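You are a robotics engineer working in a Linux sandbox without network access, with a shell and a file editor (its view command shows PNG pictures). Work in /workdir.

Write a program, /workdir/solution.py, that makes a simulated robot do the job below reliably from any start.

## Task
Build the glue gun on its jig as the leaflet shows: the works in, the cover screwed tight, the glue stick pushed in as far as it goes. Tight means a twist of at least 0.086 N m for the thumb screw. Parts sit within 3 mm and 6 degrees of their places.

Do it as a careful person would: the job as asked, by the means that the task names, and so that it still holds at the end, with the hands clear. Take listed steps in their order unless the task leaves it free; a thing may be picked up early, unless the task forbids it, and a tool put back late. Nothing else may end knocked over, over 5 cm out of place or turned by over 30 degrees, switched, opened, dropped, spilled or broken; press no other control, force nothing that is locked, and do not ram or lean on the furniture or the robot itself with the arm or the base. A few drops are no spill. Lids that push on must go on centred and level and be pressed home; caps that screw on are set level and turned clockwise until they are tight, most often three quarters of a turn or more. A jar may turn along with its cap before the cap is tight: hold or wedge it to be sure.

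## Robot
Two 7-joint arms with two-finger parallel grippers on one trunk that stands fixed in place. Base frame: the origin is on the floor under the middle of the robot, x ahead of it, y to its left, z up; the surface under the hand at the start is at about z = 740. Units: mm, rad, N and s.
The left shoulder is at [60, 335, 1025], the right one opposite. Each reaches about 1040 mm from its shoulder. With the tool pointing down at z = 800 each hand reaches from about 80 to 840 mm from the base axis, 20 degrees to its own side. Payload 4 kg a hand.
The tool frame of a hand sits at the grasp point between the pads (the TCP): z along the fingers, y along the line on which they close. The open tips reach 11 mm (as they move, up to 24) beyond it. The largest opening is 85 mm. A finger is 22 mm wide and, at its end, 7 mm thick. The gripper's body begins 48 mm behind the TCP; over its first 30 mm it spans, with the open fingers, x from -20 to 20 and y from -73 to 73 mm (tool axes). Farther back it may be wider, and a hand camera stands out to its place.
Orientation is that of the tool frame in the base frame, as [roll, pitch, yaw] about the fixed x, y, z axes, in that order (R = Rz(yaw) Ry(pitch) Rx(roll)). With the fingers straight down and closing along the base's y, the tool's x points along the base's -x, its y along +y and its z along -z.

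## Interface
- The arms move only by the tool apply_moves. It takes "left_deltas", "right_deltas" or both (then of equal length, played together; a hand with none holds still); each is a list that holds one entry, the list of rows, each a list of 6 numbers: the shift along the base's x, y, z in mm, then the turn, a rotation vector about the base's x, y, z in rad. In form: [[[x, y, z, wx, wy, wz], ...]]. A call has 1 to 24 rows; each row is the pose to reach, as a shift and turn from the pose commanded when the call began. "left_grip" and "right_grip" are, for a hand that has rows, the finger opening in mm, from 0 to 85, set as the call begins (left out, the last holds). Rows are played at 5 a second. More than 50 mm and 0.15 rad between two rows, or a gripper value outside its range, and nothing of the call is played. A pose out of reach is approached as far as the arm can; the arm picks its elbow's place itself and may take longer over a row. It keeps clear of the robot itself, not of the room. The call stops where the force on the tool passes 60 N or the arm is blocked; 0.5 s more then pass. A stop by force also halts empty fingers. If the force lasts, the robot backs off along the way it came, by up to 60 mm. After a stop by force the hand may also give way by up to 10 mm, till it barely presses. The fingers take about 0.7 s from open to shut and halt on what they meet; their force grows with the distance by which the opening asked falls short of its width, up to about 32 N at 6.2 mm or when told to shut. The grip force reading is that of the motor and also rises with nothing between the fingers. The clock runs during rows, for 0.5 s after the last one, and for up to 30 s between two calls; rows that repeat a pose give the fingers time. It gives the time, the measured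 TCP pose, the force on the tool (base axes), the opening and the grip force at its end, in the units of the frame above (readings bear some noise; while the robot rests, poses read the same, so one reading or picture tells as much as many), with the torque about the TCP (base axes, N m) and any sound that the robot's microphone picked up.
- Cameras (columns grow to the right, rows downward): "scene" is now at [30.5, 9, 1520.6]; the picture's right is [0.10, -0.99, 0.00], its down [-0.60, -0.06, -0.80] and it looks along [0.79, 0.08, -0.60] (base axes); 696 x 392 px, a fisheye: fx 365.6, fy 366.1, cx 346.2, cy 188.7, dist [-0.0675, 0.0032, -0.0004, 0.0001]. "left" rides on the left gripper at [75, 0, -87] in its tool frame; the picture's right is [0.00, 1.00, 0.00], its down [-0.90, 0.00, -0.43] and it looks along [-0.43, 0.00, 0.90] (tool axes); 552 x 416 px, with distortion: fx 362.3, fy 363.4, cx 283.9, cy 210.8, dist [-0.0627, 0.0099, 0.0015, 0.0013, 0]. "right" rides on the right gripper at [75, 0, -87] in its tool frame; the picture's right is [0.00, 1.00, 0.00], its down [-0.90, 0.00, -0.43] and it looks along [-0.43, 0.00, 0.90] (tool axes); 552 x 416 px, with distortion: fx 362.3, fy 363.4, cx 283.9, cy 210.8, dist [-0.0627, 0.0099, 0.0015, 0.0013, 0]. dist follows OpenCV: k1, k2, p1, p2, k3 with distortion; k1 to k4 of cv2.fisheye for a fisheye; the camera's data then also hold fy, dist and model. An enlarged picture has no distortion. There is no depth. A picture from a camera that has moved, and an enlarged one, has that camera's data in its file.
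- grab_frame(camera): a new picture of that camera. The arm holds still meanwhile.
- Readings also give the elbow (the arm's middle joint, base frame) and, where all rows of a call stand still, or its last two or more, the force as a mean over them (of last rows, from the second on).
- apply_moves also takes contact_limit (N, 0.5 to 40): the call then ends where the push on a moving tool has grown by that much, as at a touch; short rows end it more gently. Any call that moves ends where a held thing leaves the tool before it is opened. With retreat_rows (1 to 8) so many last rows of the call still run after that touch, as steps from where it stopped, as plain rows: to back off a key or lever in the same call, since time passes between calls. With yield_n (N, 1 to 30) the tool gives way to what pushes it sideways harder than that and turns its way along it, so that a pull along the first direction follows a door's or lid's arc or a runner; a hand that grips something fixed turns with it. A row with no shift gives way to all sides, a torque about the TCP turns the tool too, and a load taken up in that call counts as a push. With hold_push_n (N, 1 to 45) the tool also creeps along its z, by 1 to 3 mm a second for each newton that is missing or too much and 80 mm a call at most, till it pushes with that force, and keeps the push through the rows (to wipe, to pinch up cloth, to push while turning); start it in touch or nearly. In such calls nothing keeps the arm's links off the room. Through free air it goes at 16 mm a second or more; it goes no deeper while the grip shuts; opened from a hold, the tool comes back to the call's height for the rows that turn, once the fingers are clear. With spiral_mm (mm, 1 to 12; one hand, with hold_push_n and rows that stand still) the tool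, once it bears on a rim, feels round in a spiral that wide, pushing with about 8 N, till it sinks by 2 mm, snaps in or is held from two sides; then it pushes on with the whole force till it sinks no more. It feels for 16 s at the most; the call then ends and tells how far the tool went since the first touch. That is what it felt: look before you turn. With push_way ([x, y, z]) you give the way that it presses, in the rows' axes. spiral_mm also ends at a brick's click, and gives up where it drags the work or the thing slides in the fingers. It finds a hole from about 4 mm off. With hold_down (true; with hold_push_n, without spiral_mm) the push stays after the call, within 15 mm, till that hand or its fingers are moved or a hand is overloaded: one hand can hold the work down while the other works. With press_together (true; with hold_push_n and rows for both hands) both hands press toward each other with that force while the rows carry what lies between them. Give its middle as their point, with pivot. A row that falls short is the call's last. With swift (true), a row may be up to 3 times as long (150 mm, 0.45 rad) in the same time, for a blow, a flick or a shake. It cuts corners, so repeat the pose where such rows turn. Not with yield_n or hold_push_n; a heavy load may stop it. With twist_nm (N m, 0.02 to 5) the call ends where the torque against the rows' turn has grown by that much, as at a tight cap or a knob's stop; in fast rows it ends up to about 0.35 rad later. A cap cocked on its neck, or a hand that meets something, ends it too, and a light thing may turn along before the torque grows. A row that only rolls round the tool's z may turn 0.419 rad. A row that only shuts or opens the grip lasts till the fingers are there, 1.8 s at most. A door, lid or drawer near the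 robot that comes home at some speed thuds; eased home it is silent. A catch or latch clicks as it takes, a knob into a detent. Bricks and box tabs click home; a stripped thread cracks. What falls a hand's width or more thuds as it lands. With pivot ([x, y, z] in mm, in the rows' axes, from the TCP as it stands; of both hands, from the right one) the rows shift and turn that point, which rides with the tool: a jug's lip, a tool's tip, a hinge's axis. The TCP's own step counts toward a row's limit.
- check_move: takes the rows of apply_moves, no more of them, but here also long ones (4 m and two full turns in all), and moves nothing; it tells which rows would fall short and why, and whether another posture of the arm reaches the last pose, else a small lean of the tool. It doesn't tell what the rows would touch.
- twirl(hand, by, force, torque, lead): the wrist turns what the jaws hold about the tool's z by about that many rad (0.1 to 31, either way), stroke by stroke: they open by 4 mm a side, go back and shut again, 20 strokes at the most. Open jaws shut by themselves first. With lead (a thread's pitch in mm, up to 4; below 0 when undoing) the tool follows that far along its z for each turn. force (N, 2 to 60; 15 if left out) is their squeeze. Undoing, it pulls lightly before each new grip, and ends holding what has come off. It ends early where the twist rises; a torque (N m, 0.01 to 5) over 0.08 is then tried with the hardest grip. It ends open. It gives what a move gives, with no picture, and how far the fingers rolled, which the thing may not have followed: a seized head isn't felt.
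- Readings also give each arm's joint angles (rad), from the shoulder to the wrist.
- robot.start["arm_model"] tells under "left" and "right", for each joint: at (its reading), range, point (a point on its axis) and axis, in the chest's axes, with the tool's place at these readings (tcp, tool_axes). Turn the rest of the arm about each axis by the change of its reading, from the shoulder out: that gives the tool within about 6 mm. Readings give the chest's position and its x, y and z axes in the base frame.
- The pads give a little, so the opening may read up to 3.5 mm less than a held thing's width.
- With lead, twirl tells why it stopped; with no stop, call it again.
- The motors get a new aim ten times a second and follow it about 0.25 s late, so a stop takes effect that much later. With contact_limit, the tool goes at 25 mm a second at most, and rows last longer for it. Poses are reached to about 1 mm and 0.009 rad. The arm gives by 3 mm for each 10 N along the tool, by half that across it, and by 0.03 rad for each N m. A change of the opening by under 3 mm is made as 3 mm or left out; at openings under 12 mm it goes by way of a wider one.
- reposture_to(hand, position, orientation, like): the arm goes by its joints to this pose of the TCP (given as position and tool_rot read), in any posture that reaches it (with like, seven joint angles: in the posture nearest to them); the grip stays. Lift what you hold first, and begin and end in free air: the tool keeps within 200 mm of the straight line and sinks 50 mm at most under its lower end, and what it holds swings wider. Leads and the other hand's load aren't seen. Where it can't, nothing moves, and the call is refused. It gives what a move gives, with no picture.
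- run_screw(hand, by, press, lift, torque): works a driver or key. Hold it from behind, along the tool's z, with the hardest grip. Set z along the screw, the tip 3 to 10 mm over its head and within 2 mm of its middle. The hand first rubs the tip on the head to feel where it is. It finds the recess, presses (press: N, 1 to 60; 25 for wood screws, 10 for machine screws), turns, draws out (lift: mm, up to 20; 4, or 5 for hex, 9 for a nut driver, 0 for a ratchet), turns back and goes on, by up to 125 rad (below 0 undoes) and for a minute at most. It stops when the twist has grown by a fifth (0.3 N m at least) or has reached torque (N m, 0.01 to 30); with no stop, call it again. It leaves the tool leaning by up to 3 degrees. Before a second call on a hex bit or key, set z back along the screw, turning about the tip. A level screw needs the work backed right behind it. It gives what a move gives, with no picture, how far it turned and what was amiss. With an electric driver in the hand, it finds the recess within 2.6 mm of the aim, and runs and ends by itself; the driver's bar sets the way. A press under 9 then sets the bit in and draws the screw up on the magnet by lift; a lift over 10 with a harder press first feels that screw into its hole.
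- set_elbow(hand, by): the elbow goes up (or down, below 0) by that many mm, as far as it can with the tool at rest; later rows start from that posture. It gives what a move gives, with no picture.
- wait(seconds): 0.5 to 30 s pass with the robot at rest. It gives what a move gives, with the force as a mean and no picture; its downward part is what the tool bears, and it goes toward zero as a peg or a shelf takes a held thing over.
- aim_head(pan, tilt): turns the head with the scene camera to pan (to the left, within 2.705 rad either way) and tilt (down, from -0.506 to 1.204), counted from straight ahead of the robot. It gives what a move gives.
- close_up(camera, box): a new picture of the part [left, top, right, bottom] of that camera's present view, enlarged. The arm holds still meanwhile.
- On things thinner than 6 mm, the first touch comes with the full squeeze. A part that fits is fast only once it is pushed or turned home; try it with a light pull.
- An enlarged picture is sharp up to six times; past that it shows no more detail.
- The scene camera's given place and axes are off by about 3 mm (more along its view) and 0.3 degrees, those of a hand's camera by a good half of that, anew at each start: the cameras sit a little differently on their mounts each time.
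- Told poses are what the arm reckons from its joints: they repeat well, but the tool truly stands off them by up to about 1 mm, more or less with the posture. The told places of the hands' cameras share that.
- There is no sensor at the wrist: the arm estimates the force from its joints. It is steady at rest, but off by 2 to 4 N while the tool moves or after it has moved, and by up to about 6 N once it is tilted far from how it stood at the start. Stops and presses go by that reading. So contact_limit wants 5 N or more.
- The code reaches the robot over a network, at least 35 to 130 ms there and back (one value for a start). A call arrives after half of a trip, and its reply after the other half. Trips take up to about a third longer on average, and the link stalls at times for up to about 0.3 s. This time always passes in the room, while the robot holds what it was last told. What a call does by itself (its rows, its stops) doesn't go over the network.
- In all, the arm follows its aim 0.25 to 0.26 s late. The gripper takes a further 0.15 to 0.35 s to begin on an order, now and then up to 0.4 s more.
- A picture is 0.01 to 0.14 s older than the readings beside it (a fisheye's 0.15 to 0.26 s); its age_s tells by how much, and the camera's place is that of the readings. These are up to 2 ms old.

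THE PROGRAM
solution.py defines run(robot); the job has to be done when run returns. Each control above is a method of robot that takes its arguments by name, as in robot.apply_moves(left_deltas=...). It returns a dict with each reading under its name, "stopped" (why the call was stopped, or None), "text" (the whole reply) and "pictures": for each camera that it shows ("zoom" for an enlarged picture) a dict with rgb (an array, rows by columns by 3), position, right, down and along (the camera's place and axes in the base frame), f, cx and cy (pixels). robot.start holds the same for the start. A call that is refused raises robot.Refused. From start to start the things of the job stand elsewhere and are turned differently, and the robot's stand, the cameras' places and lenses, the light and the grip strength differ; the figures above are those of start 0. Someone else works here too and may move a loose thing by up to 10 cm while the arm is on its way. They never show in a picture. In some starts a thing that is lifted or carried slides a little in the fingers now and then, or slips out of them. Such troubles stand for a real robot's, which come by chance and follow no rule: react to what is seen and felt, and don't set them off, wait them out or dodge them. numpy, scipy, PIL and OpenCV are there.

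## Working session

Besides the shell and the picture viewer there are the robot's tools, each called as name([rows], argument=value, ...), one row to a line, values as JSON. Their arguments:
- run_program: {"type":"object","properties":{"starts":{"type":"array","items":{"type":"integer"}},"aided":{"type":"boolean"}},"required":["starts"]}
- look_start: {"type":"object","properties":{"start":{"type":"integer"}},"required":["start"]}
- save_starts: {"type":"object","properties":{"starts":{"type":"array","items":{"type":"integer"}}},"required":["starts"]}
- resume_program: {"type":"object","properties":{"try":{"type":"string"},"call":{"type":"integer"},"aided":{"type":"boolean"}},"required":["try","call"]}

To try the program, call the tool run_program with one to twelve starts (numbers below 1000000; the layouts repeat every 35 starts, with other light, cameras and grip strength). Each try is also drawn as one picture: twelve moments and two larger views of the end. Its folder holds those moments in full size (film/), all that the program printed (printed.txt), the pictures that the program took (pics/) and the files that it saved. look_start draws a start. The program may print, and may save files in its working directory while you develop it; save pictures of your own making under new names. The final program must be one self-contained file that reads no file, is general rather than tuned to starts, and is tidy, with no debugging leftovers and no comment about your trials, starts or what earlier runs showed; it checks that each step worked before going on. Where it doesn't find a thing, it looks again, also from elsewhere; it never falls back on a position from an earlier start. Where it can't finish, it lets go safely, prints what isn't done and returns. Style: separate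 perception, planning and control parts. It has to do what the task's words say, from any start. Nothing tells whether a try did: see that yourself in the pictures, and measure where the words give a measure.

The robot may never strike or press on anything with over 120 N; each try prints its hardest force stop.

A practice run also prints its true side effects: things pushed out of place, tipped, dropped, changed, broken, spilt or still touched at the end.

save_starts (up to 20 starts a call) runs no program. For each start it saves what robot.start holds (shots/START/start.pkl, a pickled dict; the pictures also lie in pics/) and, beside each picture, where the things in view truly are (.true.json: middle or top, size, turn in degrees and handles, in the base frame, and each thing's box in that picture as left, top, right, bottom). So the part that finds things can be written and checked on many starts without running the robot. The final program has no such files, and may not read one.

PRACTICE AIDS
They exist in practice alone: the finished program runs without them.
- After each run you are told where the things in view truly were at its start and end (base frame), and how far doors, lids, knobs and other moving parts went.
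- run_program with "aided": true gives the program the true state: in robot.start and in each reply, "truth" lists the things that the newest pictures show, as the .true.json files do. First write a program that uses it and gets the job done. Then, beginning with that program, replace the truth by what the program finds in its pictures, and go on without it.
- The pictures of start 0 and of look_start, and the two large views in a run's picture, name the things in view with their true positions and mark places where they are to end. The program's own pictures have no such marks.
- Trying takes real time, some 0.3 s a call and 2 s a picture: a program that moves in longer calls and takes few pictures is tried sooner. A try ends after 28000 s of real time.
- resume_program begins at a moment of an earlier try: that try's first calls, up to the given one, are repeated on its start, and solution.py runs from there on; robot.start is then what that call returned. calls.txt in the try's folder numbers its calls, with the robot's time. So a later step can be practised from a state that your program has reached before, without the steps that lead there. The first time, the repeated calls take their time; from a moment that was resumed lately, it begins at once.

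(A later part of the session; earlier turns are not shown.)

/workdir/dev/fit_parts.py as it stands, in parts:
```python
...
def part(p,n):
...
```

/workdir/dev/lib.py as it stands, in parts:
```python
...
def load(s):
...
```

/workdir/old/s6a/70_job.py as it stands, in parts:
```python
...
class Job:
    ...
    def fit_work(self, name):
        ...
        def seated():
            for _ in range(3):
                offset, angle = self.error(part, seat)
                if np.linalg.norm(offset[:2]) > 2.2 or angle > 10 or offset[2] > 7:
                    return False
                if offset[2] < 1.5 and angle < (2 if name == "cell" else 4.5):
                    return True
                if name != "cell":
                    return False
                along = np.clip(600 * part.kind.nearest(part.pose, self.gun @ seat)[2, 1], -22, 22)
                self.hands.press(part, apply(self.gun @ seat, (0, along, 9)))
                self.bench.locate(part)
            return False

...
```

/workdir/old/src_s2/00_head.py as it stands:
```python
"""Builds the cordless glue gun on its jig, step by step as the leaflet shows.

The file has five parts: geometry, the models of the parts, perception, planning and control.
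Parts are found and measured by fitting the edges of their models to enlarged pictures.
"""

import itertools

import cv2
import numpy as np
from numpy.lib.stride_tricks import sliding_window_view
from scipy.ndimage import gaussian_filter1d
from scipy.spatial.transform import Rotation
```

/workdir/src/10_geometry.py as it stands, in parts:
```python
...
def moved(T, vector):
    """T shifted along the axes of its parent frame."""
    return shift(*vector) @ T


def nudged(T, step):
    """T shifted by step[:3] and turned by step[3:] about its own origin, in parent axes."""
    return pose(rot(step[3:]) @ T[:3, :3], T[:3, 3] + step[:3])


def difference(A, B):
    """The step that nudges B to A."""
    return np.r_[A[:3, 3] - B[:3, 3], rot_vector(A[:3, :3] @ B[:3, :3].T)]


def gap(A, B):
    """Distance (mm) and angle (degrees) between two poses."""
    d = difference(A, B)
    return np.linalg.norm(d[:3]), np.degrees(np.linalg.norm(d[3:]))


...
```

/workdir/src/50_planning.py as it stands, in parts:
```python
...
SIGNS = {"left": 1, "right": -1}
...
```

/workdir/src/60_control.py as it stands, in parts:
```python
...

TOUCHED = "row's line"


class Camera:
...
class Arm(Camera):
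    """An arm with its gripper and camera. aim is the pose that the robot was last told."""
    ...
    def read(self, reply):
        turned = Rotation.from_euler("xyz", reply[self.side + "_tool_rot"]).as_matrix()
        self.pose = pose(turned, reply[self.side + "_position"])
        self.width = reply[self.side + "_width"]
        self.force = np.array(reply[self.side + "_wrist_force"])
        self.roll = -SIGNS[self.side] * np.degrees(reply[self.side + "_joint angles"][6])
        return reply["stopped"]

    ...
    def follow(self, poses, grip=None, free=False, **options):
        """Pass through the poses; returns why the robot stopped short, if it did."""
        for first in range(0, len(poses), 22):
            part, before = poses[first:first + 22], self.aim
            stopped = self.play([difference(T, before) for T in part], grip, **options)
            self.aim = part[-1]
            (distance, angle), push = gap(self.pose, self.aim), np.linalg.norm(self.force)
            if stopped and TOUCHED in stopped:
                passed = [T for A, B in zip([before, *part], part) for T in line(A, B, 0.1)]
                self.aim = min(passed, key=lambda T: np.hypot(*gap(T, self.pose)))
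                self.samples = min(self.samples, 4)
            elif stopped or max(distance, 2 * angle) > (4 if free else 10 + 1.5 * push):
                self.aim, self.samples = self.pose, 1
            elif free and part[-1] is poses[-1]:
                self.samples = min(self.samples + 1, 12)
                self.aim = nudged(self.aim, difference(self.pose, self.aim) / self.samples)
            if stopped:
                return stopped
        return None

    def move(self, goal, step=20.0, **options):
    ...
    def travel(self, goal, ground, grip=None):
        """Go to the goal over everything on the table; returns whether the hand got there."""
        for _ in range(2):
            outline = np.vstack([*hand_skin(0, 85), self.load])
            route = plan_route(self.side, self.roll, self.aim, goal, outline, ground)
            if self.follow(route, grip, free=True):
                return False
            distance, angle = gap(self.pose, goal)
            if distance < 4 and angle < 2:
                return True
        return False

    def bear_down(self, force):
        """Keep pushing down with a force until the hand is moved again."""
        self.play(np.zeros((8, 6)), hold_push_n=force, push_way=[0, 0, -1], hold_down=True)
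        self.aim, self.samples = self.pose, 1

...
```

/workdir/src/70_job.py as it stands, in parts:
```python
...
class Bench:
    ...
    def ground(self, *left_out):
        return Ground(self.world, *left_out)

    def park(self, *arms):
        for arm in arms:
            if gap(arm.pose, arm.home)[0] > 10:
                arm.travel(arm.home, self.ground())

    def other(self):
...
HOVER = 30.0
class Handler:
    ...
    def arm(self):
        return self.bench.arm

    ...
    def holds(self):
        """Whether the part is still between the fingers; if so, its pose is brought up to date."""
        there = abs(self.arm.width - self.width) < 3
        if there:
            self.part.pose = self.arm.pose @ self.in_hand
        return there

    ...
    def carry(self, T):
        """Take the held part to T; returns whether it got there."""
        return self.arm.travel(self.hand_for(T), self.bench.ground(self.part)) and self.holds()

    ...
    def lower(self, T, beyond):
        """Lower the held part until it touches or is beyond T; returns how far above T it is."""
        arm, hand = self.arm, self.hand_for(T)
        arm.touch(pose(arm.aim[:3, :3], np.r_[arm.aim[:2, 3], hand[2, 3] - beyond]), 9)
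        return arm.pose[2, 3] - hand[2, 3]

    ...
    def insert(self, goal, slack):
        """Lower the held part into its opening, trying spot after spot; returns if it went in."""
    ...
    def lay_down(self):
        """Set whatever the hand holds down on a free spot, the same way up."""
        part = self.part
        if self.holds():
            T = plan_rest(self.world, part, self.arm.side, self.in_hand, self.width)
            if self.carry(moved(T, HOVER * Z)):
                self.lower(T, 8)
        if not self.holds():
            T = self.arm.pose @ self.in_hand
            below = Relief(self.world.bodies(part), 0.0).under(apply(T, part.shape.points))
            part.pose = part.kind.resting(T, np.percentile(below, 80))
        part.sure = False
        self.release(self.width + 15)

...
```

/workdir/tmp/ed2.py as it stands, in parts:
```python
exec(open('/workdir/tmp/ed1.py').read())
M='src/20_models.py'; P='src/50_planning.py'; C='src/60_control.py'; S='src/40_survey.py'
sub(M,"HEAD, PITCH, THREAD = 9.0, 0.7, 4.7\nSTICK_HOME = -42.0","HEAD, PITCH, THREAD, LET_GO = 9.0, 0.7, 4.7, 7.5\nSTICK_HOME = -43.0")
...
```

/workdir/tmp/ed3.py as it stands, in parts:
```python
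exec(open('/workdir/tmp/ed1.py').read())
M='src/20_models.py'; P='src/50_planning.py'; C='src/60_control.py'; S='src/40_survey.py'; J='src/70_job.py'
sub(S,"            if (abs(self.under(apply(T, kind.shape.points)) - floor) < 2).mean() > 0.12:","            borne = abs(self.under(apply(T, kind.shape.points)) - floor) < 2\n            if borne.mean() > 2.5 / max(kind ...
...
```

```bash
cd /workdir && python - <<'E'
import pickle,glob,os
import numpy as np
for d in ['shots/%d'%k for k in (11,46,81,116,1,36,21,56)]:
    s=pickle.load(open(d+'/start.pkl','rb'))
    print(os.path.basename(d), np.round(s['left_position']), s['left_joint angles'], s['left_elbow'], np.round(s['right_position']), s['right_joint angles'], s['right_elbow'])
print(s['arm_model']['left'])
print([k for k in s])
E
python - <<'E'
import glob, numpy as np
for f in sorted(glob.glob('/workdir/runs/04[1-5]*/trace.txt')):
    out=[]
    L=[l.split() for l in open(f)]
    for side in ('left','right'):
        q=np.array([[float(x) for x in l[-7:]] for l in L if l[1]==side])
        if len(q): out.append('%s q1 %.1f..%.1f q2 %.2f..%.1f q3 %.1f..%.1f q5 %.1f..%.1f'%(side[0],q[:,0].min(),q[:,0].max(),q[:,1].min(),q[:,1].max(),q[:,2].min(),q[:,2].max(),q[:,4].min(),q[:,4].max()))
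    print(f.split('/')[-2], *out, sep=' | ')
E
```

```text
11 [ 408.  211. 1094.] [-0.618, 0.412, -1.384, 1.532, 0.405, 1.532, 2.375] [186.0, 432.8, 1413.1] [ 509. -190.  998.] [-0.195, 0.55, -0.815, 1.456, 0.403, 1.309, 2.492] [270.1, -378.9, 1386.1]
46 [ 460.  289. 1072.] [2.328, -0.761, 1.393, 1.55, 0.756, 1.707, 2.269] [264.0, 531.1, 1333.9] [ 445. -116. 1075.] [0.115, 0.367, -0.581, 1.377, 0.199, 1.456, 2.456] [207.0, -318.9, 1419.0]
81 [ 418.  192. 1088.] [-0.506, 0.415, -1.292, 1.508, 0.4, 1.515, 2.358] [199.0, 417.9, 1412.0] [ 511. -184. 1038.] [-0.124, 0.501, -0.723, 1.349, 0.326, 1.412, 2.557] [256.1, -362.1, 1395.9]
116 [ 467.  278. 1012.] [-0.26, 0.321, -0.518, 1.632, 0.168, 1.232, 2.85] [184.0, 369.8, 1425.0] [ 448. -104. 1036.] [0.188, 0.391, -0.496, 1.452, 0.187, 1.344, 2.447] [215.9, -306.0, 1415.1]
1 [ 444.  120. 1036.] [0.159, 0.365, -0.489, 1.489, 0.173, 1.33, 2.48] [206.0, 313.1, 1419.0] [ 480. -253. 1006.] [-0.56, 0.602, -1.22, 1.58, 0.574, 1.367, 2.421] [252.9, -461.9, 1374.9]
36 [ 428.  168. 1090.] [-0.061, 0.272, -0.634, 1.456, 0.161, 1.466, 2.569] [169.1, 342.9, 1431.0] [ 544. -362. 1003.] [0.485, 0.56, 0.929, 1.438, -0.45, 1.365, -2.683] [265.0, -231.0, 1378.9]
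21 [ 489.  238. 1060.] [-0.49, 0.562, -1.203, 1.412, 0.522, 1.515, 2.456] [249.0, 442.1, 1384.2] [ 512. -180. 1040.] [-0.183, 0.548, -0.867, 1.335, 0.412, 1.443, 2.482] [270.0, -376.9, 1387.0]
56 [ 531.  333. 1008.] [0.52, 0.499, 0.845, 1.473, -0.377, 1.339, -2.793] [241.8, 234.1, 1392.2] [ 529. -124. 1007.] [0.059, 0.593, -0.637, 1.279, 0.347, 1.377, 2.463] [291.9, -323.0, 1376.1]
{'at': [0.52011, 0.49951, 0.84404, 1.47236, -0.37647, 1.33849, -2.79235], 'range': [[-3.05433, 3.05433], [-2.19911, 2.19911], [-3.05433, 3.05433], [0.03491, 2.53073], [-3.05433, 3.05433], [-2.04204, 2.04204], [-3.05433, 3.05433]], 'point': [[60.0, 330.0, -128.4], [62.7, 334.7, 0.0], [153.3, 290.1, 184.7], [242.2, 234.3, 367.1], [434.3, 298.1, 316.8], [531.2, 333.2, 292.4], [531.2, 333.1, 124.9]], 'axis': [[0.0, 0.0, -1.0], [0.497, 0.8678, 0.0], [0.4156, -0.238, 0.8779], [-0.2391, 0.9026, 0.3579], [0.9142, 0.3335, -0.2304], [-0.3427, 0.9395, 0.0002], [-0.0002, 0.0001, -1.0]], 'slides': [False, False, False, False, False, False, False], 'tcp': [531.2, 333.1, -17.1], 'tool_axes': [[-1.0, -0.0006, 0.0002], [-0.0006, 1.0, 0.0001], [-0.0002, 0.0001, -1.0]]}
['stopped', 'text', 'time', 'left_position', 'left_tool_rot', 'left_wrist_force', 'left_ft_torque', 'left_width', 'left_grasp_force', 'left_joint angles', 'left_elbow', 'right_position', 'right_tool_rot', 'right_wrist_force', 'right_ft_torque', 'right_width', 'right_grasp_force', 'right_joint angles', 'right_elbow', 'chest position', 'chest axes', 'head pan, tilt', 'pictures', 'arm_model']
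041_start1 | l q1 -0.4..1.0 q2 0.04..1.2 q3 -0.6..0.6 q5 -1.0..0.4 | r q1 -1.4..0.9 q2 0.21..1.6 q3 -1.5..1.0 q5 -0.9..1.2
041_start10 | l q1 -1.3..1.1 q2 0.08..1.5 q3 -1.3..1.1 q5 -1.1..1.0 | r q1 -1.3..0.8 q2 0.09..1.3 q3 -1.8..0.3 q5 -0.3..1.3
041_start11 | l q1 -1.4..1.1 q2 0.08..1.7 q3 -2.1..0.9 q5 -0.9..1.7 | r q1 -0.9..1.6 q2 0.07..1.3 q3 -1.0..0.9 q5 -0.8..0.9
041_start12 | l q1 -1.4..0.8 q2 0.24..1.7 q3 -2.0..-0.1 q5 -0.4..2.0 | r q1 -1.0..0.5 q2 0.08..1.1 q3 -1.0..-0.1 q5 0.0..0.7
041_start13 | l q1 -1.4..0.9 q2 0.31..1.6 q3 -1.9..-0.1 q5 -0.2..1.1 | r q1 -1.3..1.3 q2 0.08..1.4 q3 -1.3..1.1 q5 -0.8..0.9
041_start15 | l q1 -0.8..0.8 q2 0.06..1.2 q3 -0.9..0.4 q5 -0.8..1.1 | r q1 -1.3..1.6 q2 0.12..1.5 q3 -1.2..0.9 q5 -0.9..1.1
041_start3 | l q1 -0.8..0.8 q2 0.06..1.4 q3 -0.8..0.6 q5 -0.8..0.9 | r q1 -1.4..0.9 q2 0.11..1.3 q3 -1.5..0.9 q5 -0.8..1.0
041_start4 | l q1 -1.3..1.1 q2 0.06..1.6 q3 -1.9..1.1 q5 -1.0..1.7 | r q1 -1.2..0.8 q2 0.13..1.3 q3 -1.1..0.8 q5 -0.8..1.1
041_start5 | l q1 -1.2..1.2 q2 0.06..1.4 q3 -1.2..0.8 q5 -1.1..1.2 | r q1 -1.3..0.9 q2 0.07..1.3 q3 -1.2..0.9 q5 -0.8..0.9
041_start6 | l q1 -1.3..0.9 q2 0.07..1.3 q3 -1.9..0.9 q5 -1.2..1.1 | r q1 -0.8..1.2 q2 0.05..1.3 q3 -0.6..0.8 q5 -1.0..0.8
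041_start7 | l q1 -0.7..1.7 q2 0.06..1.3 q3 -0.8..0.9 q5 -1.2..0.8 | r q1 -1.3..1.0 q2 0.09..1.3 q3 -1.3..0.9 q5 -1.0..0.9
041_start8 | l q1 -1.4..1.0 q2 0.08..1.4 q3 -1.4..1.0 q5 -1.2..1.0 | r q1 -1.3..1.1 q2 0.07..1.4 q3 -1.6..1.0 q5 -0.9..1.1
042_start10 | l q1 -1.4..1.0 q2 0.08..1.4 q3 -1.4..1.1 q5 -1.1..1.4 | r q1 -0.8..0.8 q2 0.09..1.3 q3 -0.9..0.3 q5 -0.1..1.0
042_start12 | l q1 -1.4..1.6 q2 0.08..1.6 q3 -1.4..1.1 q5 -1.1..1.8 | r q1 -0.9..0.8 q2 0.07..1.3 q3 -0.6..0.4 q5 -0.7..0.6
042_start16 | l q1 -1.2..0.7 q2 0.07..1.5 q3 -1.5..0.2 q5 -0.3..1.0 | r q1 -1.2..0.9 q2 0.10..1.3 q3 -1.1..0.9 q5 -0.8..1.0
042_start17 | l q1 -0.4..1.1 q2 0.06..1.3 q3 -0.7..0.7 q5 -1.1..0.8 | r q1 -1.4..1.1 q2 0.10..1.4 q3 -1.3..0.9 q5 -0.8..1.4
042_start18 | l q1 -1.0..1.0 q2 0.09..1.5 q3 -0.9..0.3 q5 -0.4..1.5 | r q1 -1.2..1.0 q2 0.10..1.5 q3 -1.0..1.0 q5 -0.9..1.0
042_start20 | l q1 -0.4..1.6 q2 0.06..1.3 q3 -1.1..1.1 q5 -1.2..1.1 | r q1 -0.9..0.7 q2 0.11..1.3 q3 -0.8..0.8 q5 -0.7..0.8
042_start21 | l q1 -1.3..1.2 q2 0.08..1.3 q3 -1.3..1.1 q5 -1.1..1.0 | r q1 -1.2..0.8 q2 0.09..1.4 q3 -1.1..0.1 q5 -0.1..1.0
042_start22 | l q1 -0.5..1.1 q2 0.06..1.2 q3 -0.6..1.0 q5 -1.2..0.4 | r q1 -1.4..1.0 q2 0.08..1.4 q3 -1.7..1.2 q5 -1.1..1.1
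042_start37 | l q1 -1.4..1.4 q2 0.06..1.6 q3 -1.7..1.2 q5 -1.3..1.7 | r q1 -0.9..0.6 q2 0.08..1.3 q3 -0.8..0.8 q5 -0.7..0.8
042_start49 | l q1 -1.0..1.7 q2 0.08..1.3 q3 -1.0..1.1 q5 -1.2..1.2 | r q1 -1.1..0.6 q2 0.07..1.3 q3 -0.9..0.2 q5 -0.2..0.5
042_start54 | l q1 -0.3..1.5 q2 0.04..1.4 q3 -0.5..1.2 q5 -1.2..0.4 | r q1 -1.4..1.2 q2 0.14..1.5 q3 -1.5..1.0 q5 -0.9..1.9
042_start9 | l q1 -1.0..1.6 q2 0.04..1.4 q3 -1.0..0.9 q5 -0.9..1.4 | r q1 -1.4..0.7 q2 0.18..1.6 q3 -1.8..1.0 q5 -0.9..1.3
043_start10 | l q1 0.6..1.0 q2 1.15..1.3 q3 0.7..1.1 q5 -1.0..-0.8
044_start10 | l q1 0.5..1.0 q2 1.11..1.3 q3 0.6..1.1 q5 -1.0..-0.5
045_start35 | l q1 -0.8..1.1 q2 0.07..1.4 q3 -0.8..0.5 q5 -0.5..0.8 | r q1 -1.3..1.0 q2 0.09..1.3 q3 -1.3..0.9 q5 -0.8..1.0
045_start36 | l q1 -0.5..0.9 q2 0.05..1.3 q3 -0.7..0.5 q5 -0.8..0.6 | r q1 -1.4..1.0 q2 0.08..1.6 q3 -1.4..0.9 q5 -0.8..1.1
045_start38 | l q1 -1.0..0.8 q2 0.08..1.5 q3 -1.1..0.4 q5 -0.6..1.2 | r q1 -1.4..0.8 q2 0.23..1.5 q3 -1.5..0.9 q5 -0.8..1.1
045_start39 | l q1 -0.8..1.5 q2 0.06..1.6 q3 -1.1..1.4 q5 -1.1..1.0 | r q1 -1.2..1.2 q2 0.09..1.4 q3 -1.1..1.0 q5 -0.7..0.9
045_start40 | l q1 -0.8..1.5 q2 0.06..1.3 q3 -0.8..1.0 q5 -1.0..0.7 | r q1 -1.3..1.1 q2 0.08..1.3 q3 -1.3..0.9 q5 -0.8..0.9
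045_start41 | l q1 -0.5..0.9 q2 0.08..1.3 q3 -0.9..0.9 q5 -1.2..0.8 | r q1 -0.6..0.7 q2 0.06..1.4 q3 -0.9..0.4 q5 -0.3..0.8
045_start42 | l q1 -1.4..1.2 q2 0.06..1.6 q3 -1.5..0.8 q5 -1.2..1.3 | r q1 -1.4..0.9 q2 0.10..1.3 q3 -1.4..0.9 q5 -1.0..0.9
045_start43 | l q1 -1.4..1.0 q2 0.08..1.5 q3 -1.7..1.0 q5 -1.1..1.0 | r q1 -0.9..1.1 q2 0.06..1.5 q3 -0.9..0.9 q5 -0.8..1.0
045_start46 | l q1 1.7..3.1 q2 -1.88..-0.6 q3 0.9..2.2 q5 0.2..2.0 | r q1 -0.9..1.3 q2 0.07..1.3 q3 -0.9..0.8 q5 -0.3..1.3
045_start48 | l q1 -1.3..1.0 q2 0.14..1.5 q3 -1.7..0.0 q5 -0.4..1.0 | r q1 -1.2..1.3 q2 0.09..1.4 q3 -1.1..1.0 q5 -0.8..1.0
045_start50 | l q1 -0.8..0.9 q2 0.05..1.4 q3 -0.8..0.5 q5 -0.9..0.7 | r q1 -1.3..1.6 q2 0.10..1.5 q3 -1.2..1.0 q5 -0.9..1.1
045_start56 | l q1 -0.5..1.4 q2 0.08..1.5 q3 -1.0..1.3 q5 -1.3..1.0 | r q1 -0.6..0.8 q2 0.07..1.3 q3 -0.8..0.3 q5 -0.3..0.9
```

save_starts(starts=[70,71,72,73,74,75,76,77,78,79,80,82,83,84,85,86,87,88,89,90])

```text
shots/70: start.pkl, pics/000_scene.true.json, pics/000_right.true.json, pics/000_left.true.json
shots/71: start.pkl, pics/000_scene.true.json, pics/000_right.true.json, pics/000_left.true.json
shots/72: start.pkl, pics/000_scene.true.json, pics/000_right.true.json, pics/000_left.true.json
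shots/73: start.pkl, pics/000_scene.true.json, pics/000_right.true.json, pics/000_left.true.json
shots/74: start.pkl, pics/000_scene.true.json, pics/000_right.true.json, pics/000_left.true.json
shots/75: start.pkl, pics/000_scene.true.json, pics/000_right.true.json, pics/000_left.true.json
shots/76: start.pkl, pics/000_scene.true.json, pics/000_right.true.json, pics/000_left.true.json
shots/77: start.pkl, pics/000_scene.true.json, pics/000_right.true.json, pics/000_left.true.json
shots/78: start.pkl, pics/000_scene.true.json, pics/000_right.true.json, pics/000_left.true.json
shots/79: start.pkl, pics/000_scene.true.json, pics/000_right.true.json, pics/000_left.true.json
shots/80: start.pkl, pics/000_scene.true.json, pics/000_right.true.json, pics/000_left.true.json
shots/82: start.pkl, pics/000_scene.true.json, pics/000_right.true.json, pics/000_left.true.json
shots/83: start.pkl, pics/000_scene.true.json, pics/000_right.true.json, pics/000_left.true.json
shots/84: start.pkl, pics/000_scene.true.json, pics/000_right.true.json, pics/000_left.true.json
shots/85: start.pkl, pics/000_scene.true.json, pics/000_right.true.json, pics/000_left.true.json
shots/86: start.pkl, pics/000_scene.true.json, pics/000_right.true.json, pics/000_left.true.json
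shots/87: start.pkl, pics/000_scene.true.json, pics/000_right.true.json, pics/000_left.true.json
shots/88: start.pkl, pics/000_scene.true.json, pics/000_right.true.json, pics/000_left.true.json
shots/89: start.pkl, pics/000_scene.true.json, pics/000_right.true.json, pics/000_left.true.json
shots/90: start.pkl, pics/000_scene.true.json, pics/000_right.true.json, pics/000_left.true.json
```

save_starts(starts=[105,106,107,108,109,110,111,112,113,114,115,117,118,119,120,121,122,123,124,125])

```text
shots/105: start.pkl, pics/000_scene.true.json, pics/000_right.true.json, pics/000_left.true.json
shots/106: start.pkl, pics/000_scene.true.json, pics/000_right.true.json, pics/000_left.true.json
shots/107: start.pkl, pics/000_scene.true.json, pics/000_right.true.json, pics/000_left.true.json
shots/108: start.pkl, pics/000_scene.true.json, pics/000_right.true.json, pics/000_left.true.json
shots/109: start.pkl, pics/000_scene.true.json, pics/000_right.true.json, pics/000_left.true.json
shots/110: start.pkl, pics/000_scene.true.json, pics/000_right.true.json, pics/000_left.true.json
shots/111: start.pkl, pics/000_scene.true.json, pics/000_right.true.json, pics/000_left.true.json
shots/112: start.pkl, pics/000_scene.true.json, pics/000_right.true.json, pics/000_left.true.json
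shots/113: start.pkl, pics/000_scene.true.json, pics/000_right.true.json, pics/000_left.true.json
shots/114: start.pkl, pics/000_scene.true.json, pics/000_right.true.json, pics/000_left.true.json
shots/115: start.pkl, pics/000_scene.true.json, pics/000_right.true.json, pics/000_left.true.json
shots/117: start.pkl, pics/000_scene.true.json, pics/000_right.true.json, pics/000_left.true.json
shots/118: start.pkl, pics/000_scene.true.json, pics/000_right.true.json, pics/000_left.true.json
shots/119: start.pkl, pics/000_scene.true.json, pics/000_right.true.json, pics/000_left.true.json
shots/120: start.pkl, pics/000_scene.true.json, pics/000_right.true.json, pics/000_left.true.json
shots/121: start.pkl, pics/000_scene.true.json, pics/000_right.true.json, pics/000_left.true.json
shots/122: start.pkl, pics/000_scene.true.json, pics/000_right.true.json, pics/000_left.true.json
shots/123: start.pkl, pics/000_scene.true.json, pics/000_right.true.json, pics/000_left.true.json
shots/124: start.pkl, pics/000_scene.true.json, pics/000_right.true.json, pics/000_left.true.json
shots/125: start.pkl, pics/000_scene.true.json, pics/000_right.true.json, pics/000_left.true.json
```

save_starts(starts=[140,141,142,143,144,145,146,147,148,149,150,151,152,153,154,155,156,157,158,159])

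```text
shots/140: start.pkl, pics/000_scene.true.json, pics/000_right.true.json, pics/000_left.true.json
shots/141: start.pkl, pics/000_scene.true.json, pics/000_right.true.json, pics/000_left.true.json
shots/142: start.pkl, pics/000_scene.true.json, pics/000_right.true.json, pics/000_left.true.json
shots/143: start.pkl, pics/000_scene.true.json, pics/000_right.true.json, pics/000_left.true.json
shots/144: start.pkl, pics/000_scene.true.json, pics/000_right.true.json, pics/000_left.true.json
shots/145: start.pkl, pics/000_scene.true.json, pics/000_right.true.json, pics/000_left.true.json
shots/146: start.pkl, pics/000_scene.true.json, pics/000_right.true.json, pics/000_left.true.json
shots/147: start.pkl, pics/000_scene.true.json, pics/000_right.true.json, pics/000_left.true.json
shots/148: start.pkl, pics/000_scene.true.json, pics/000_right.true.json, pics/000_left.true.json
shots/149: start.pkl, pics/000_scene.true.json, pics/000_right.true.json, pics/000_left.true.json
shots/150: start.pkl, pics/000_scene.true.json, pics/000_right.true.json, pics/000_left.true.json
shots/151: start.pkl, pics/000_scene.true.json, pics/000_right.true.json, pics/000_left.true.json
shots/152: start.pkl, pics/000_scene.true.json, pics/000_right.true.json, pics/000_left.true.json
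shots/153: start.pkl, pics/000_scene.true.json, pics/000_right.true.json, pics/000_left.true.json
shots/154: start.pkl, pics/000_scene.true.json, pics/000_right.true.json, pics/000_left.true.json
shots/155: start.pkl, pics/000_scene.true.json, pics/000_right.true.json, pics/000_left.true.json
shots/156: start.pkl, pics/000_scene.true.json, pics/000_right.true.json, pics/000_left.true.json
shots/157: start.pkl, pics/000_scene.true.json, pics/000_right.true.json, pics/000_left.true.json
shots/158: start.pkl, pics/000_scene.true.json, pics/000_right.true.json, pics/000_left.true.json
shots/159: start.pkl, pics/000_scene.true.json, pics/000_right.true.json, pics/000_left.true.json
```

```bash
cd /workdir && python - <<'E'
import pickle,glob,os,json
import numpy as np
rows=[]
for d in sorted(glob.glob('shots/*'),key=lambda s:int(os.path.basename(s))):
    s=pickle.load(open(d+'/start.pkl','rb'))
    for side in ('left','right'):
        q=np.array(s[side+'_joint angles']); p=np.array(s[side+'_position'])
        odd = q[1]<0.15 or abs(q[0])>1 or q[5]<0.8 or q[6]<2 or abs(p[1])>330 or abs(p[1])<90 or p[2]<980 or p[0]>545
        if odd: print(os.path.basename(d), side, p.round(), s[side+'_tool_rot'], q, s[side+'_elbow'])
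    rows.append([*s['chest position'],*s['head pan, tilt'],*s['pictures']['scene']['position']])
rows=np.array(rows); print(rows.min(0),rows.max(0))
for k in (0,35,70,105,140,11,46,81,116,151):
    try: t=json.load(open('shots/%d/pics/000_scene.true.json'%k))
    except: continue
    t=t if isinstance(t,list) else t.get('things',t)
    print(k,[(x['name'],np.round(x.get('middle',x.get('top'))).tolist()) for x in t if x['name'] in('jig','glue stick','cell','heater')] if isinstance(t,list) else list(t)[:5])
E
```

```text
9 left [ 319.  563. 1052.] [3.142, -0.002, -3.141] [-0.654  0.105  0.091  1.728 -0.01   1.311 -2.395] [92.1, 362.1, 1442.9]
36 right [ 544. -362. 1003.] [-3.142, 0.002, 3.142] [ 0.485  0.56   0.929  1.438 -0.45   1.365 -2.683] [265.0, -231.0, 1378.9]
46 left [ 460.  289. 1072.] [-3.141, 0.002, -3.14] [ 2.328 -0.761  1.393  1.55   0.756  1.707  2.269] [264.0, 531.1, 1333.9]
56 left [ 531.  333. 1008.] [3.141, 0.0, -3.14] [ 0.52   0.499  0.845  1.473 -0.377  1.339 -2.793] [241.8, 234.1, 1392.2]
76 left [ 517.  354. 1027.] [-3.142, -0.002, -3.141] [ 0.531  0.468  0.916  1.475 -0.372  1.384 -2.738] [232.0, 238.2, 1398.0]
82 left [546. 308. 996.] [-3.141, 0.0, 3.141] [-0.34   0.541 -0.637  1.403  0.325  1.3    2.827] [259.0, 408.0, 1386.9]
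106 right [ 563. -367. 1011.] [-3.142, -0.002, 3.141] [ 0.428  0.595  0.895  1.34  -0.459  1.419 -2.691] [280.8, -237.9, 1371.0]
107 left [ 304.  578. 1051.] [-3.142, 0.0, 3.142] [-7.840e-01  1.060e-01  1.200e-02  1.730e+00 -2.000e-03  1.304e+00
 -2.344e+00] [88.1, 366.0, 1443.0]
119 left [ 453.  300. 1070.] [-3.14, 0.0, -3.14] [ 2.272 -0.733  1.403  1.58   0.724  1.674  2.307] [246.8, 535.0, 1341.9]
141 right [ 558. -305.  993.] [-3.141, 0.0, 3.141] [ 0.627  0.642  1.038  1.405 -0.55   1.403 -2.73 ] [273.0, -187.0, 1359.0]
148 left [ 293.  588. 1063.] [-3.14, 0.0, 3.141] [-0.874  0.101 -0.038  1.698  0.003  1.344 -2.306] [83.0, 365.9, 1443.0]
156 left [424. 633. 993.] [-3.142, 0.0, -3.14] [-0.541  0.436  0.237  1.48  -0.106  1.237 -2.351] [210.0, 427.1, 1405.9]
[-3.0000e-01 -2.0000e-01  1.0245e+03 -5.3600e-01  5.3600e-01 -7.0000e+00
 -4.4900e+01  1.4799e+03] [3.0000e-01 2.0000e-01 1.0250e+03 4.0700e-01 1.2010e+00 3.3800e+01
 3.2600e+01 1.5303e+03]AttributeError: 'NoneType' object has no attribute 'rint'

The above exception was the direct cause of the following exception:

Traceback (most recent call last):
  File "<stdin>", line 16, in <module>
TypeError: loop of ufunc does not support argument 0 of type NoneType which has no callable rint method
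```

```bash
cd /workdir && cat tmp/ed1.py | head -20; cat dev/build.sh; rm -rf old/src_045; cp -r src old/src_045; python - <<'E'
def sub(f,a,b):
    s=open(f).read(); assert s.count(a)==1,(f,a,s.count(a)); open(f,'w').write(s.replace(a,b))
c='src/60_control.py'; j='src/70_job.py'
sub(c,'''TOUCHED = "row's line"
''','''TOUCHED = "row's line"
HOME_JOINTS = [-0.6, 0.1, -0.3, 1.8, 0.0, 1.3, 2.3]
''')
sub(c,'''        self.roll = -SIGNS[self.side] * np.degrees(reply[self.side + "_joint angles"][6])
''','''        self.joints = reply[self.side + "_joint angles"]
        self.roll = -SIGNS[self.side] * np.degrees(self.joints[6])
''')
sub(c,'''                self.samples = min(self.samples, 4)
            elif stopped or max(distance, 2 * angle) > (4 if free else 10 + 1.5 * push):
                self.aim, self.samples = self.pose, 1
            elif free and part[-1] is poses[-1]:
                self.samples = min(self.samples + 1, 12)
                self.aim = nudged(self.aim, difference(self.pose, self.aim) / self.samples)
            if stopped:
                return stopped
        return None
''','''                self.samples = min(self.samples, 4)
                return stopped
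            if stopped or max(distance, 2 * angle) > (4 if free else 10 + 1.5 * push):
                self.aim, self.samples = self.pose, 1
                return stopped
        if free:
            self.samples = min(self.samples + 1, 12)
            self.aim = nudged(self.aim, difference(self.pose, self.aim) / self.samples)
        return None
''')
sub(c,'''        for _ in range(2):
            outline =''','''        for _ in range(3):
            outline =''')
sub(c,'''    def bear_down(self, force):''','''    def go_home(self, ground):
        """Go home; a shoulder or wrist that is turned over would cut the reach, and is righted."""
        if gap(self.pose, self.home)[0] > 10:
            self.travel(self.home, ground)
        if min(self.joints[1], self.joints[5]) < 0:
            angles = Rotation.from_matrix(self.home[:3, :3]).as_euler("xyz")
            with suppress(self.robot.Refused):
                self.read(self.robot.reposture_to(hand=self.side, position=self.home[:3, 3].tolist(),
                                                  orientation=angles.tolist(), like=HOME_JOINTS))
                self.aim, self.samples = self.pose, 1

    def bear_down(self, force):''')
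sub(j,'''            if gap(arm.pose, arm.home)[0] > 10:
                arm.travel(arm.home, self.ground())
''','''            arm.go_home(self.ground())
''')
sub(j,'''            if self.carry(moved(T, HOVER * Z)):
                self.lower(T, 8)
''','''            self.carry(moved(T, HOVER * Z))
        if self.holds():
            self.lower(T, 8)
''')
E
cat src/00_head.py; grep -n "class Relief" -A45 src/40_survey.py
```

```text
import re
def sub(path, old, new, count=1):
    s = open(path).read()
    assert s.count(old) >= 1, (path, old)
    assert count != 1 or s.count(old) == 1, (path, old, s.count(old))
    open(path, "w").write(s.replace(old, new))
def cut(path, start, end, new=""):
    s = open(path).read(); i = s.index(start); j = s.index(end, i + 1) if end else len(s)
    open(path, "w").write(s[:i] + new + s[j:])
#!/bin/bash
# usage: build.sh [extra files appended]; without extras the '# DBG' lines are dropped
cd /workdir
python - "$@" <<'P'
import sys,glob
text="\n\n\n".join(open(f).read().strip("\n") for f in sorted(glob.glob("src/*.py")))+"\n"
if len(sys.argv)==1: text="".join(l for l in text.splitlines(True) if not l.endswith("# DBG\n"))
open("solution.py","w").write(text+"".join(open(f).read() for f in sys.argv[1:]))
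P
python -m py_compile solution.py && wc -l solution.py
"""Builds the cordless glue gun on its jig, step by step as the leaflet shows.

The file has these parts: geometry, the models of the things, perception, planning, control
and the job. Things are found and measured by fitting the edges of their models to pictures.
"""

import itertools
from collections import Counter, namedtuple
from contextlib import contextmanager
from functools import cached_property, lru_cache, partial

import cv2
import numpy as np
from numpy.lib.stride_tricks import sliding_window_view
from scipy.ndimage import gaussian_filter, gaussian_filter1d, maximum_filter
from scipy.spatial import ConvexHull
from scipy.spatial.transform import Rotation
from scipy.special import expit

91:class Relief:
92-    """How high things reach above each spot of the table, with a margin around them."""
93-
94-    CORNER, CELL, CELLS = np.array([200, -650]), 0.5, (1400, 2600)
95-
96-    def __init__(self, bodies, margin):
97-        solids = [(apply(T, s.corners), s.radius + margin) for shape, T in bodies
98-                  if shape is not KINDS["leaflet"].shape for s in shape.solids]
99-        ring = circle((0, 0, 0), Z, 2, 12)[:, :2]
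100-        self.heights = np.full(self.CELLS[::-1], TABLE + margin, np.float32)
101-        for corners, radius in sorted(solids, key=lambda solid: solid[0][:, 2].max() + solid[1]):
102-            grown = (corners[:, None, :2] + ring * radius).reshape(-1, 2)
103-            hull = cv2.convexHull(np.round((grown - self.CORNER) / self.CELL).astype(np.int32))
104-            cv2.fillConvexPoly(self.heights, hull, corners[:, 2].max() + radius)
105-
106-    @classmethod
107-    def cells(cls, points):
108-        x, y = (np.clip((points[..., i] - cls.CORNER[i]) / cls.CELL + 0.5, 0, cls.CELLS[i] - 1)
109-                .astype(np.int32) for i in (0, 1))
110-        return y * cls.CELLS[0] + x
111-
112-    def under(self, points):
113-        return self.heights.take(self.cells(points))
114-
115-    def settled(self, kind, T, eye):
116-        """The pose at which a thing that looks like T from the eye lies on something."""
117-        ray = apply(T, kind.shape.centre) - eye
118-        for floor in (COVER_TOP + JIG_TOP, *FLOORS):
119-            T = moved(T, ray * (floor - kind.shape.base(T)) / ray[2])
120-            borne = abs(self.under(apply(T, kind.shape.points)) - floor) < 2
121-            if borne.mean() > 2.5 / max(kind.shape.reach, 20):
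122-                break
123-        return T
124-
125-
126-def find_large(thing, floor, spots, span, rivals, world, wide, look):
127-    """Find a large thing within span of the spots but off its rivals, and measure it enlarged."""
128-    kind, best, results = thing.kind, [], []
129-    shunned = [t.centre for t in world.known() if t.name in rivals]
130-    found = [(score, T) for spot in spots
131-             for score, T in match(kind, [wide], spot, span, [floor], attitudes(kind, wide.cell))
132-             if all(np.linalg.norm(apply(T, kind.shape.centre) - point) > 90 for point in shunned)]
133-    for score, T in sorted(found, key=lambda item: -item[0]):
134-        if score > 0.6 * max(item[0] for item in found) and all(max(gap(T, P)) > 20 for P in best):
135-            best.append(T)
136-    for T in best[:3] + thing.guesses[:1]:
```

```bash
cd /workdir && sed -i 's/from contextlib import contextmanager/from contextlib import contextmanager, suppress/' src/00_head.py && python - <<'E'
import sys; sys.path.insert(0,'tmp')
def sub(f,a,b):
    s=open(f).read(); assert s.count(a)==1,(f,a,s.count(a)); open(f,'w').write(s.replace(a,b))
sub('src/60_control.py','''            angles = Rotation.from_matrix(self.home[:3, :3]).as_euler("xyz")
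            with suppress(self.robot.Refused):
                self.read(self.robot.reposture_to(hand=self.side, position=self.home[:3, 3].tolist(),
                                                  orientation=angles.tolist(), like=HOME_JOINTS))
''','''            place = self.home[:3, 3].tolist()
            angles = Rotation.from_matrix(self.home[:3, :3]).as_euler("xyz").tolist()
            with suppress(self.robot.Refused):
                self.read(self.robot.reposture_to(hand=self.side, position=place,
                                                  orientation=angles, like=HOME_JOINTS))
''')
E
printf '\nLAST = "the sleeve"\n' > tmp/last.py; dev/build.sh dev/dbg.py tmp/last.py
```

```text
2742 solution.py
```

run_program(starts=[46,119,156,148])

```text
start 46: the program ran to its end; ended at 156 s after 74 calls; force stops 0; side effects: none; picture: runs/050_start46/film.png
truly, at the start (base frame, mm): heater middle [734.0, 235.0, 758.0], turned -116.0 degrees; red stick sleeve middle [730.0, 317.0, 758.0], turned -5.0 degrees; white feed carriage middle [652.0, 283.0, 758.0], turned 9.0 degrees; black stick guide middle [637.0, 191.0, 758.0], turned -135.0 degrees; glue gun trigger middle [469.0, 121.0, 748.0], turned -31.0 degrees; power switch middle [490.0, 294.0, 746.0], turned 91.0 degrees; pilot light module middle [591.0, 358.0, 745.0], turned -26.0 degrees; battery cell middle [573.0, 261.0, 757.0], turned -90.0 degrees; charging module middle [585.0, 310.0, 757.0], turned -152.0 degrees; glue gun cover middle [611.0, -229.0, 755.0], turned -87.0 degrees; long glue stick middle [743.0, -218.0, 763.0], turned -87.0 degrees; thumb screw middle [533.0, -155.0, 761.0], turned -87.0 degrees; thumb screw middle [649.0, -113.0, 748.0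], turned -16.0 degrees; thumb screw middle [539.0, -245.0, 761.0], turned -87.0 degrees; left gun parts board middle [628.0, 260.0, 748.0], turned -90.0 degrees; right gun parts board middle [633.0, -224.0, 752.0], turned -87.0 degrees
truly, at the end (base frame, mm): heater middle [734.0, 235.0, 758.0], turned -116.0 degrees; red stick sleeve middle [690.0, 49.0, 767.0], turned -91.0 degrees; white feed carriage middle [652.0, 283.0, 758.0], turned 9.0 degrees; black stick guide middle [637.0, 191.0, 758.0], turned -135.0 degrees; glue gun trigger middle [469.0, 121.0, 748.0], turned -31.0 degrees; power switch middle [490.0, 294.0, 746.0], turned 91.0 degrees; pilot light module middle [591.0, 358.0, 745.0], turned -26.0 degrees; battery cell middle [573.0, 261.0, 757.0], turned -90.0 degrees; charging module middle [585.0, 310.0, 757.0], turned -152.0 degrees; glue gun cover middle [611.0, -229.0, 755.0], turned -87.0 degrees; long glue stick middle [743.0, -218.0, 763.0], turned -87.0 degrees; thumb screw middle [649.0, -113.0, 748.0], turned -16.0 degrees; thumb screw middle [539.0, -245.0, 761.0], turned -87.0 degrees; denim shorts middle [597.0, 614.0, 773.0], its own corners (two of the hem, then the upper outer ends) [[587.0, 568.0, 741.0], [717.0, 577.0, 741.0], [715.0, 682.0, 746.0], [567.0, 707.0, 742.0]], the middle of its top edge [673.0, 634.0, 741.0], 18% lying open; right gun parts board middle [633.0, -224.0, 752.0], turned -87.0 degrees; left gun parts board middle [628.0, 260.0, 748.0], turned -90.0 degrees
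t 155 calls 74 real 265 cpu 83 MB 376

start 119: the program ran to its end; ended at 147 s after 72 calls; force stops 0; side effects: none; picture: runs/050_start119/film.png
truly, at the start (base frame, mm): heater middle [771.0, 230.0, 758.0], turned 114.0 degrees; red stick sleeve middle [697.0, 329.0, 758.0], turned 39.0 degrees; white feed carriage middle [653.0, 196.0, 758.0], turned 70.0 degrees; black stick guide middle [700.0, 205.0, 758.0], turned -90.0 degrees; glue gun trigger middle [520.0, 96.0, 748.0], turned 28.0 degrees; power switch middle [763.0, 318.0, 762.0], turned 154.0 degrees; pilot light module middle [715.0, 295.0, 761.0], turned 48.0 degrees; battery cell middle [540.0, 246.0, 749.0], turned -163.0 degrees; charging module middle [632.0, 338.0, 757.0], turned 116.0 degrees; glue gun cover middle [666.0, -228.0, 755.0], turned -90.0 degrees; long glue stick middle [799.0, -225.0, 763.0], turned -90.0 degrees; thumb screw middle [593.0, -150.0, 761.0], turned -90.0 degrees; thumb screw middle [648.0, -125.0, 750.0], turned 16.0 degrees; thumb screw middle [522.0, -227.0, 748.0], turned -2.0 degrees; left gun parts board middle [678.0, 260.0, 748.0], turned -90.0 degrees; right gun parts board middle [688.0, -225.0, 752.0], turned -90.0 degrees
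truly, at the end (base frame, mm): heater middle [771.0, 230.0, 758.0], turned 114.0 degrees; red stick sleeve middle [741.0, 49.0, 767.0], turned 90.0 degrees; white feed carriage middle [653.0, 196.0, 758.0], turned 70.0 degrees; black stick guide middle [700.0, 205.0, 758.0], turned -90.0 degrees; glue gun trigger middle [520.0, 96.0, 748.0], turned 28.0 degrees; power switch middle [763.0, 318.0, 762.0], turned 154.0 degrees; pilot light module middle [715.0, 295.0, 761.0], turned 48.0 degrees; battery cell middle [540.0, 246.0, 749.0], turned -163.0 degrees; charging module middle [632.0, 338.0, 757.0], turned 116.0 degrees; glue gun cover middle [666.0, -228.0, 755.0], turned -90.0 degrees; long glue stick middle [799.0, -225.0, 763.0], turned -90.0 degrees; thumb screw middle [522.0, -227.0, 748.0], turned -2.0 degrees; denim shorts middle [647.0, 614.0, 773.0], its own corners (two of the hem, then the upper outer ends) [[637.0, 569.0, 741.0], [767.0, 577.0, 741.0], [765.0, 682.0, 746.0], [617.0, 707.0, 742.0]], the middle of its top edge [723.0, 634.0, 741.0], 18% lying open
t 147 calls 72 real 253 cpu 80 MB 350

start 156: the program ran to its end; ended at 213 s after 103 calls; force stops 0; side effects: none; picture: runs/050_start156/film.png
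truly, at the start (base frame, mm): heater middle [753.0, 132.0, 758.0], turned -90.0 degrees; red stick sleeve middle [817.0, 136.0, 749.0], turned 103.0 degrees; white feed carriage middle [717.0, 174.0, 758.0], turned 131.0 degrees; black stick guide middle [715.0, 117.0, 758.0], turned -57.0 degrees; glue gun trigger middle [592.0, 89.0, 756.0], turned 28.0 degrees; power switch middle [721.0, 223.0, 762.0], turned 80.0 degrees; battery cell middle [514.0, 114.0, 749.0], turned -38.0 degrees; charging module middle [584.0, 222.0, 757.0], turned 138.0 degrees; glue gun cover middle [676.0, -329.0, 755.0], turned -91.0 degrees; long glue stick middle [809.0, -327.0, 763.0], turned -91.0 degrees; thumb screw middle [602.0, -210.0, 748.0], turned 106.0 degrees; thumb screw middle [604.0, -295.0, 761.0], turned -91.0 degrees; thumb screw middle [603.0, -340.0, 761.0], turned -91.0 degrees; denim shorts middle [647.0, 514.0, 773.0], its own corners (two of the hem, then the upper outer ends) [[637.0, 469.0, 741.0], [767.0, 477.0, 741.0], [765.0, 582.0, 746.0], [617.0, 607.0, 742.0]], the middle of its top edge [723.0, 534.0, 741.0], 18% lying open; right gun parts board middle [698.0, -326.0, 752.0], turned -91.0 degrees; glue gun housing middle [673.0, -77.0, 765.0], turned -90.0 degrees
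truly, at the end (base frame, mm): heater middle [753.0, 132.0, 758.0], turned -90.0 degrees; red stick sleeve middle [740.0, -50.0, 767.0], turned 90.0 degrees; black stick guide middle [715.0, 117.0, 758.0], turned -57.0 degrees; glue gun trigger middle [592.0, 89.0, 756.0], turned 28.0 degrees; battery cell middle [514.0, 114.0, 749.0], turned -38.0 degrees; glue gun cover middle [676.0, -329.0, 755.0], turned -91.0 degrees; long glue stick middle [809.0, -327.0, 763.0], turned -91.0 degrees; thumb screw middle [604.0, -295.0, 761.0], turned -91.0 degrees; thumb screw middle [603.0, -340.0, 761.0], turned -91.0 degrees; denim shorts middle [647.0, 514.0, 773.0], its own corners (two of the hem, then the upper outer ends) [[637.0, 469.0, 741.0], [767.0, 477.0, 741.0], [765.0, 582.0, 746.0], [617.0, 607.0, 742.0]], the middle of its top edge [723.0, 534.0, 741.0], 18% lying open; right gun parts board middle [698.0, -326.0, 752.0], turned -91.0 degrees
truly, parts that move: brown carton back bottom flap turns from 90 (shut) to 0 (open) degrees: 0 at the start, 0 to 0 on the way, 0 at the end; brown carton front bottom flap turns from 90 (shut) to 0 (open) degrees: 0 at the start, 0 to 0 on the way, 0 at the end
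t 213 calls 103 real 326 cpu 85 MB 343

start 148: the program ran to its end; ended at 174 s after 83 calls; force stops 0; side effects: none; picture: runs/050_start148/film.png
truly, at the start (base frame, mm): heater middle [785.0, 241.0, 758.0], turned -132.0 degrees; white feed carriage middle [729.0, 223.0, 758.0], turned 32.0 degrees; black stick guide middle [727.0, 164.0, 749.0], turned -18.0 degrees; glue gun trigger middle [563.0, 228.0, 754.0], turned -51.0 degrees; power switch middle [587.0, 307.0, 762.0], turned -180.0 degrees; battery cell middle [536.0, 111.0, 749.0], turned 10.0 degrees; charging module middle [741.0, 354.0, 749.0], turned 0.0 degrees; glue gun cover middle [643.0, -229.0, 755.0], turned -102.0 degrees; long glue stick middle [773.0, -253.0, 763.0], turned -102.0 degrees; thumb screw middle [653.0, -105.0, 748.0], turned 78.0 degrees; thumb screw middle [711.0, -122.0, 748.0], turned 94.0 degrees; thumb screw middle [557.0, -336.0, 748.0], turned -62.0 degrees; right gun parts board middle [665.0, -230.0, 752.0], turned -102.0 degrees
truly, at the end (base frame, mm): heater middle [785.0, 241.0, 758.0], turned -132.0 degrees; red stick sleeve middle [741.0, 49.0, 767.0], turned 90.0 degrees; black stick guide middle [727.0, 164.0, 749.0], turned -18.0 degrees; glue gun trigger middle [563.0, 228.0, 754.0], turned -51.0 degrees; power switch middle [587.0, 307.0, 762.0], turned -180.0 degrees; battery cell middle [536.0, 111.0, 749.0], turned 10.0 degrees; charging module middle [741.0, 354.0, 749.0], turned 0.0 degrees; glue gun cover middle [643.0, -229.0, 755.0], turned -102.0 degrees; long glue stick middle [773.0, -253.0, 763.0], turned -102.0 degrees; thumb screw middle [557.0, -336.0, 748.0], turned -62.0 degrees; denim shorts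 middle [647.0, 614.0, 773.0], its own corners (two of the hem, then the upper outer ends) [[637.0, 569.0, 741.0], [767.0, 577.0, 741.0], [765.0, 682.0, 746.0], [617.0, 707.0, 742.0]], the middle of its top edge [723.0, 634.0, 741.0], 18% lying open; right gun parts board middle [665.0, -230.0, 752.0], turned -102.0 degrees
t 173 calls 83 real 283 cpu 82 MB 354
```

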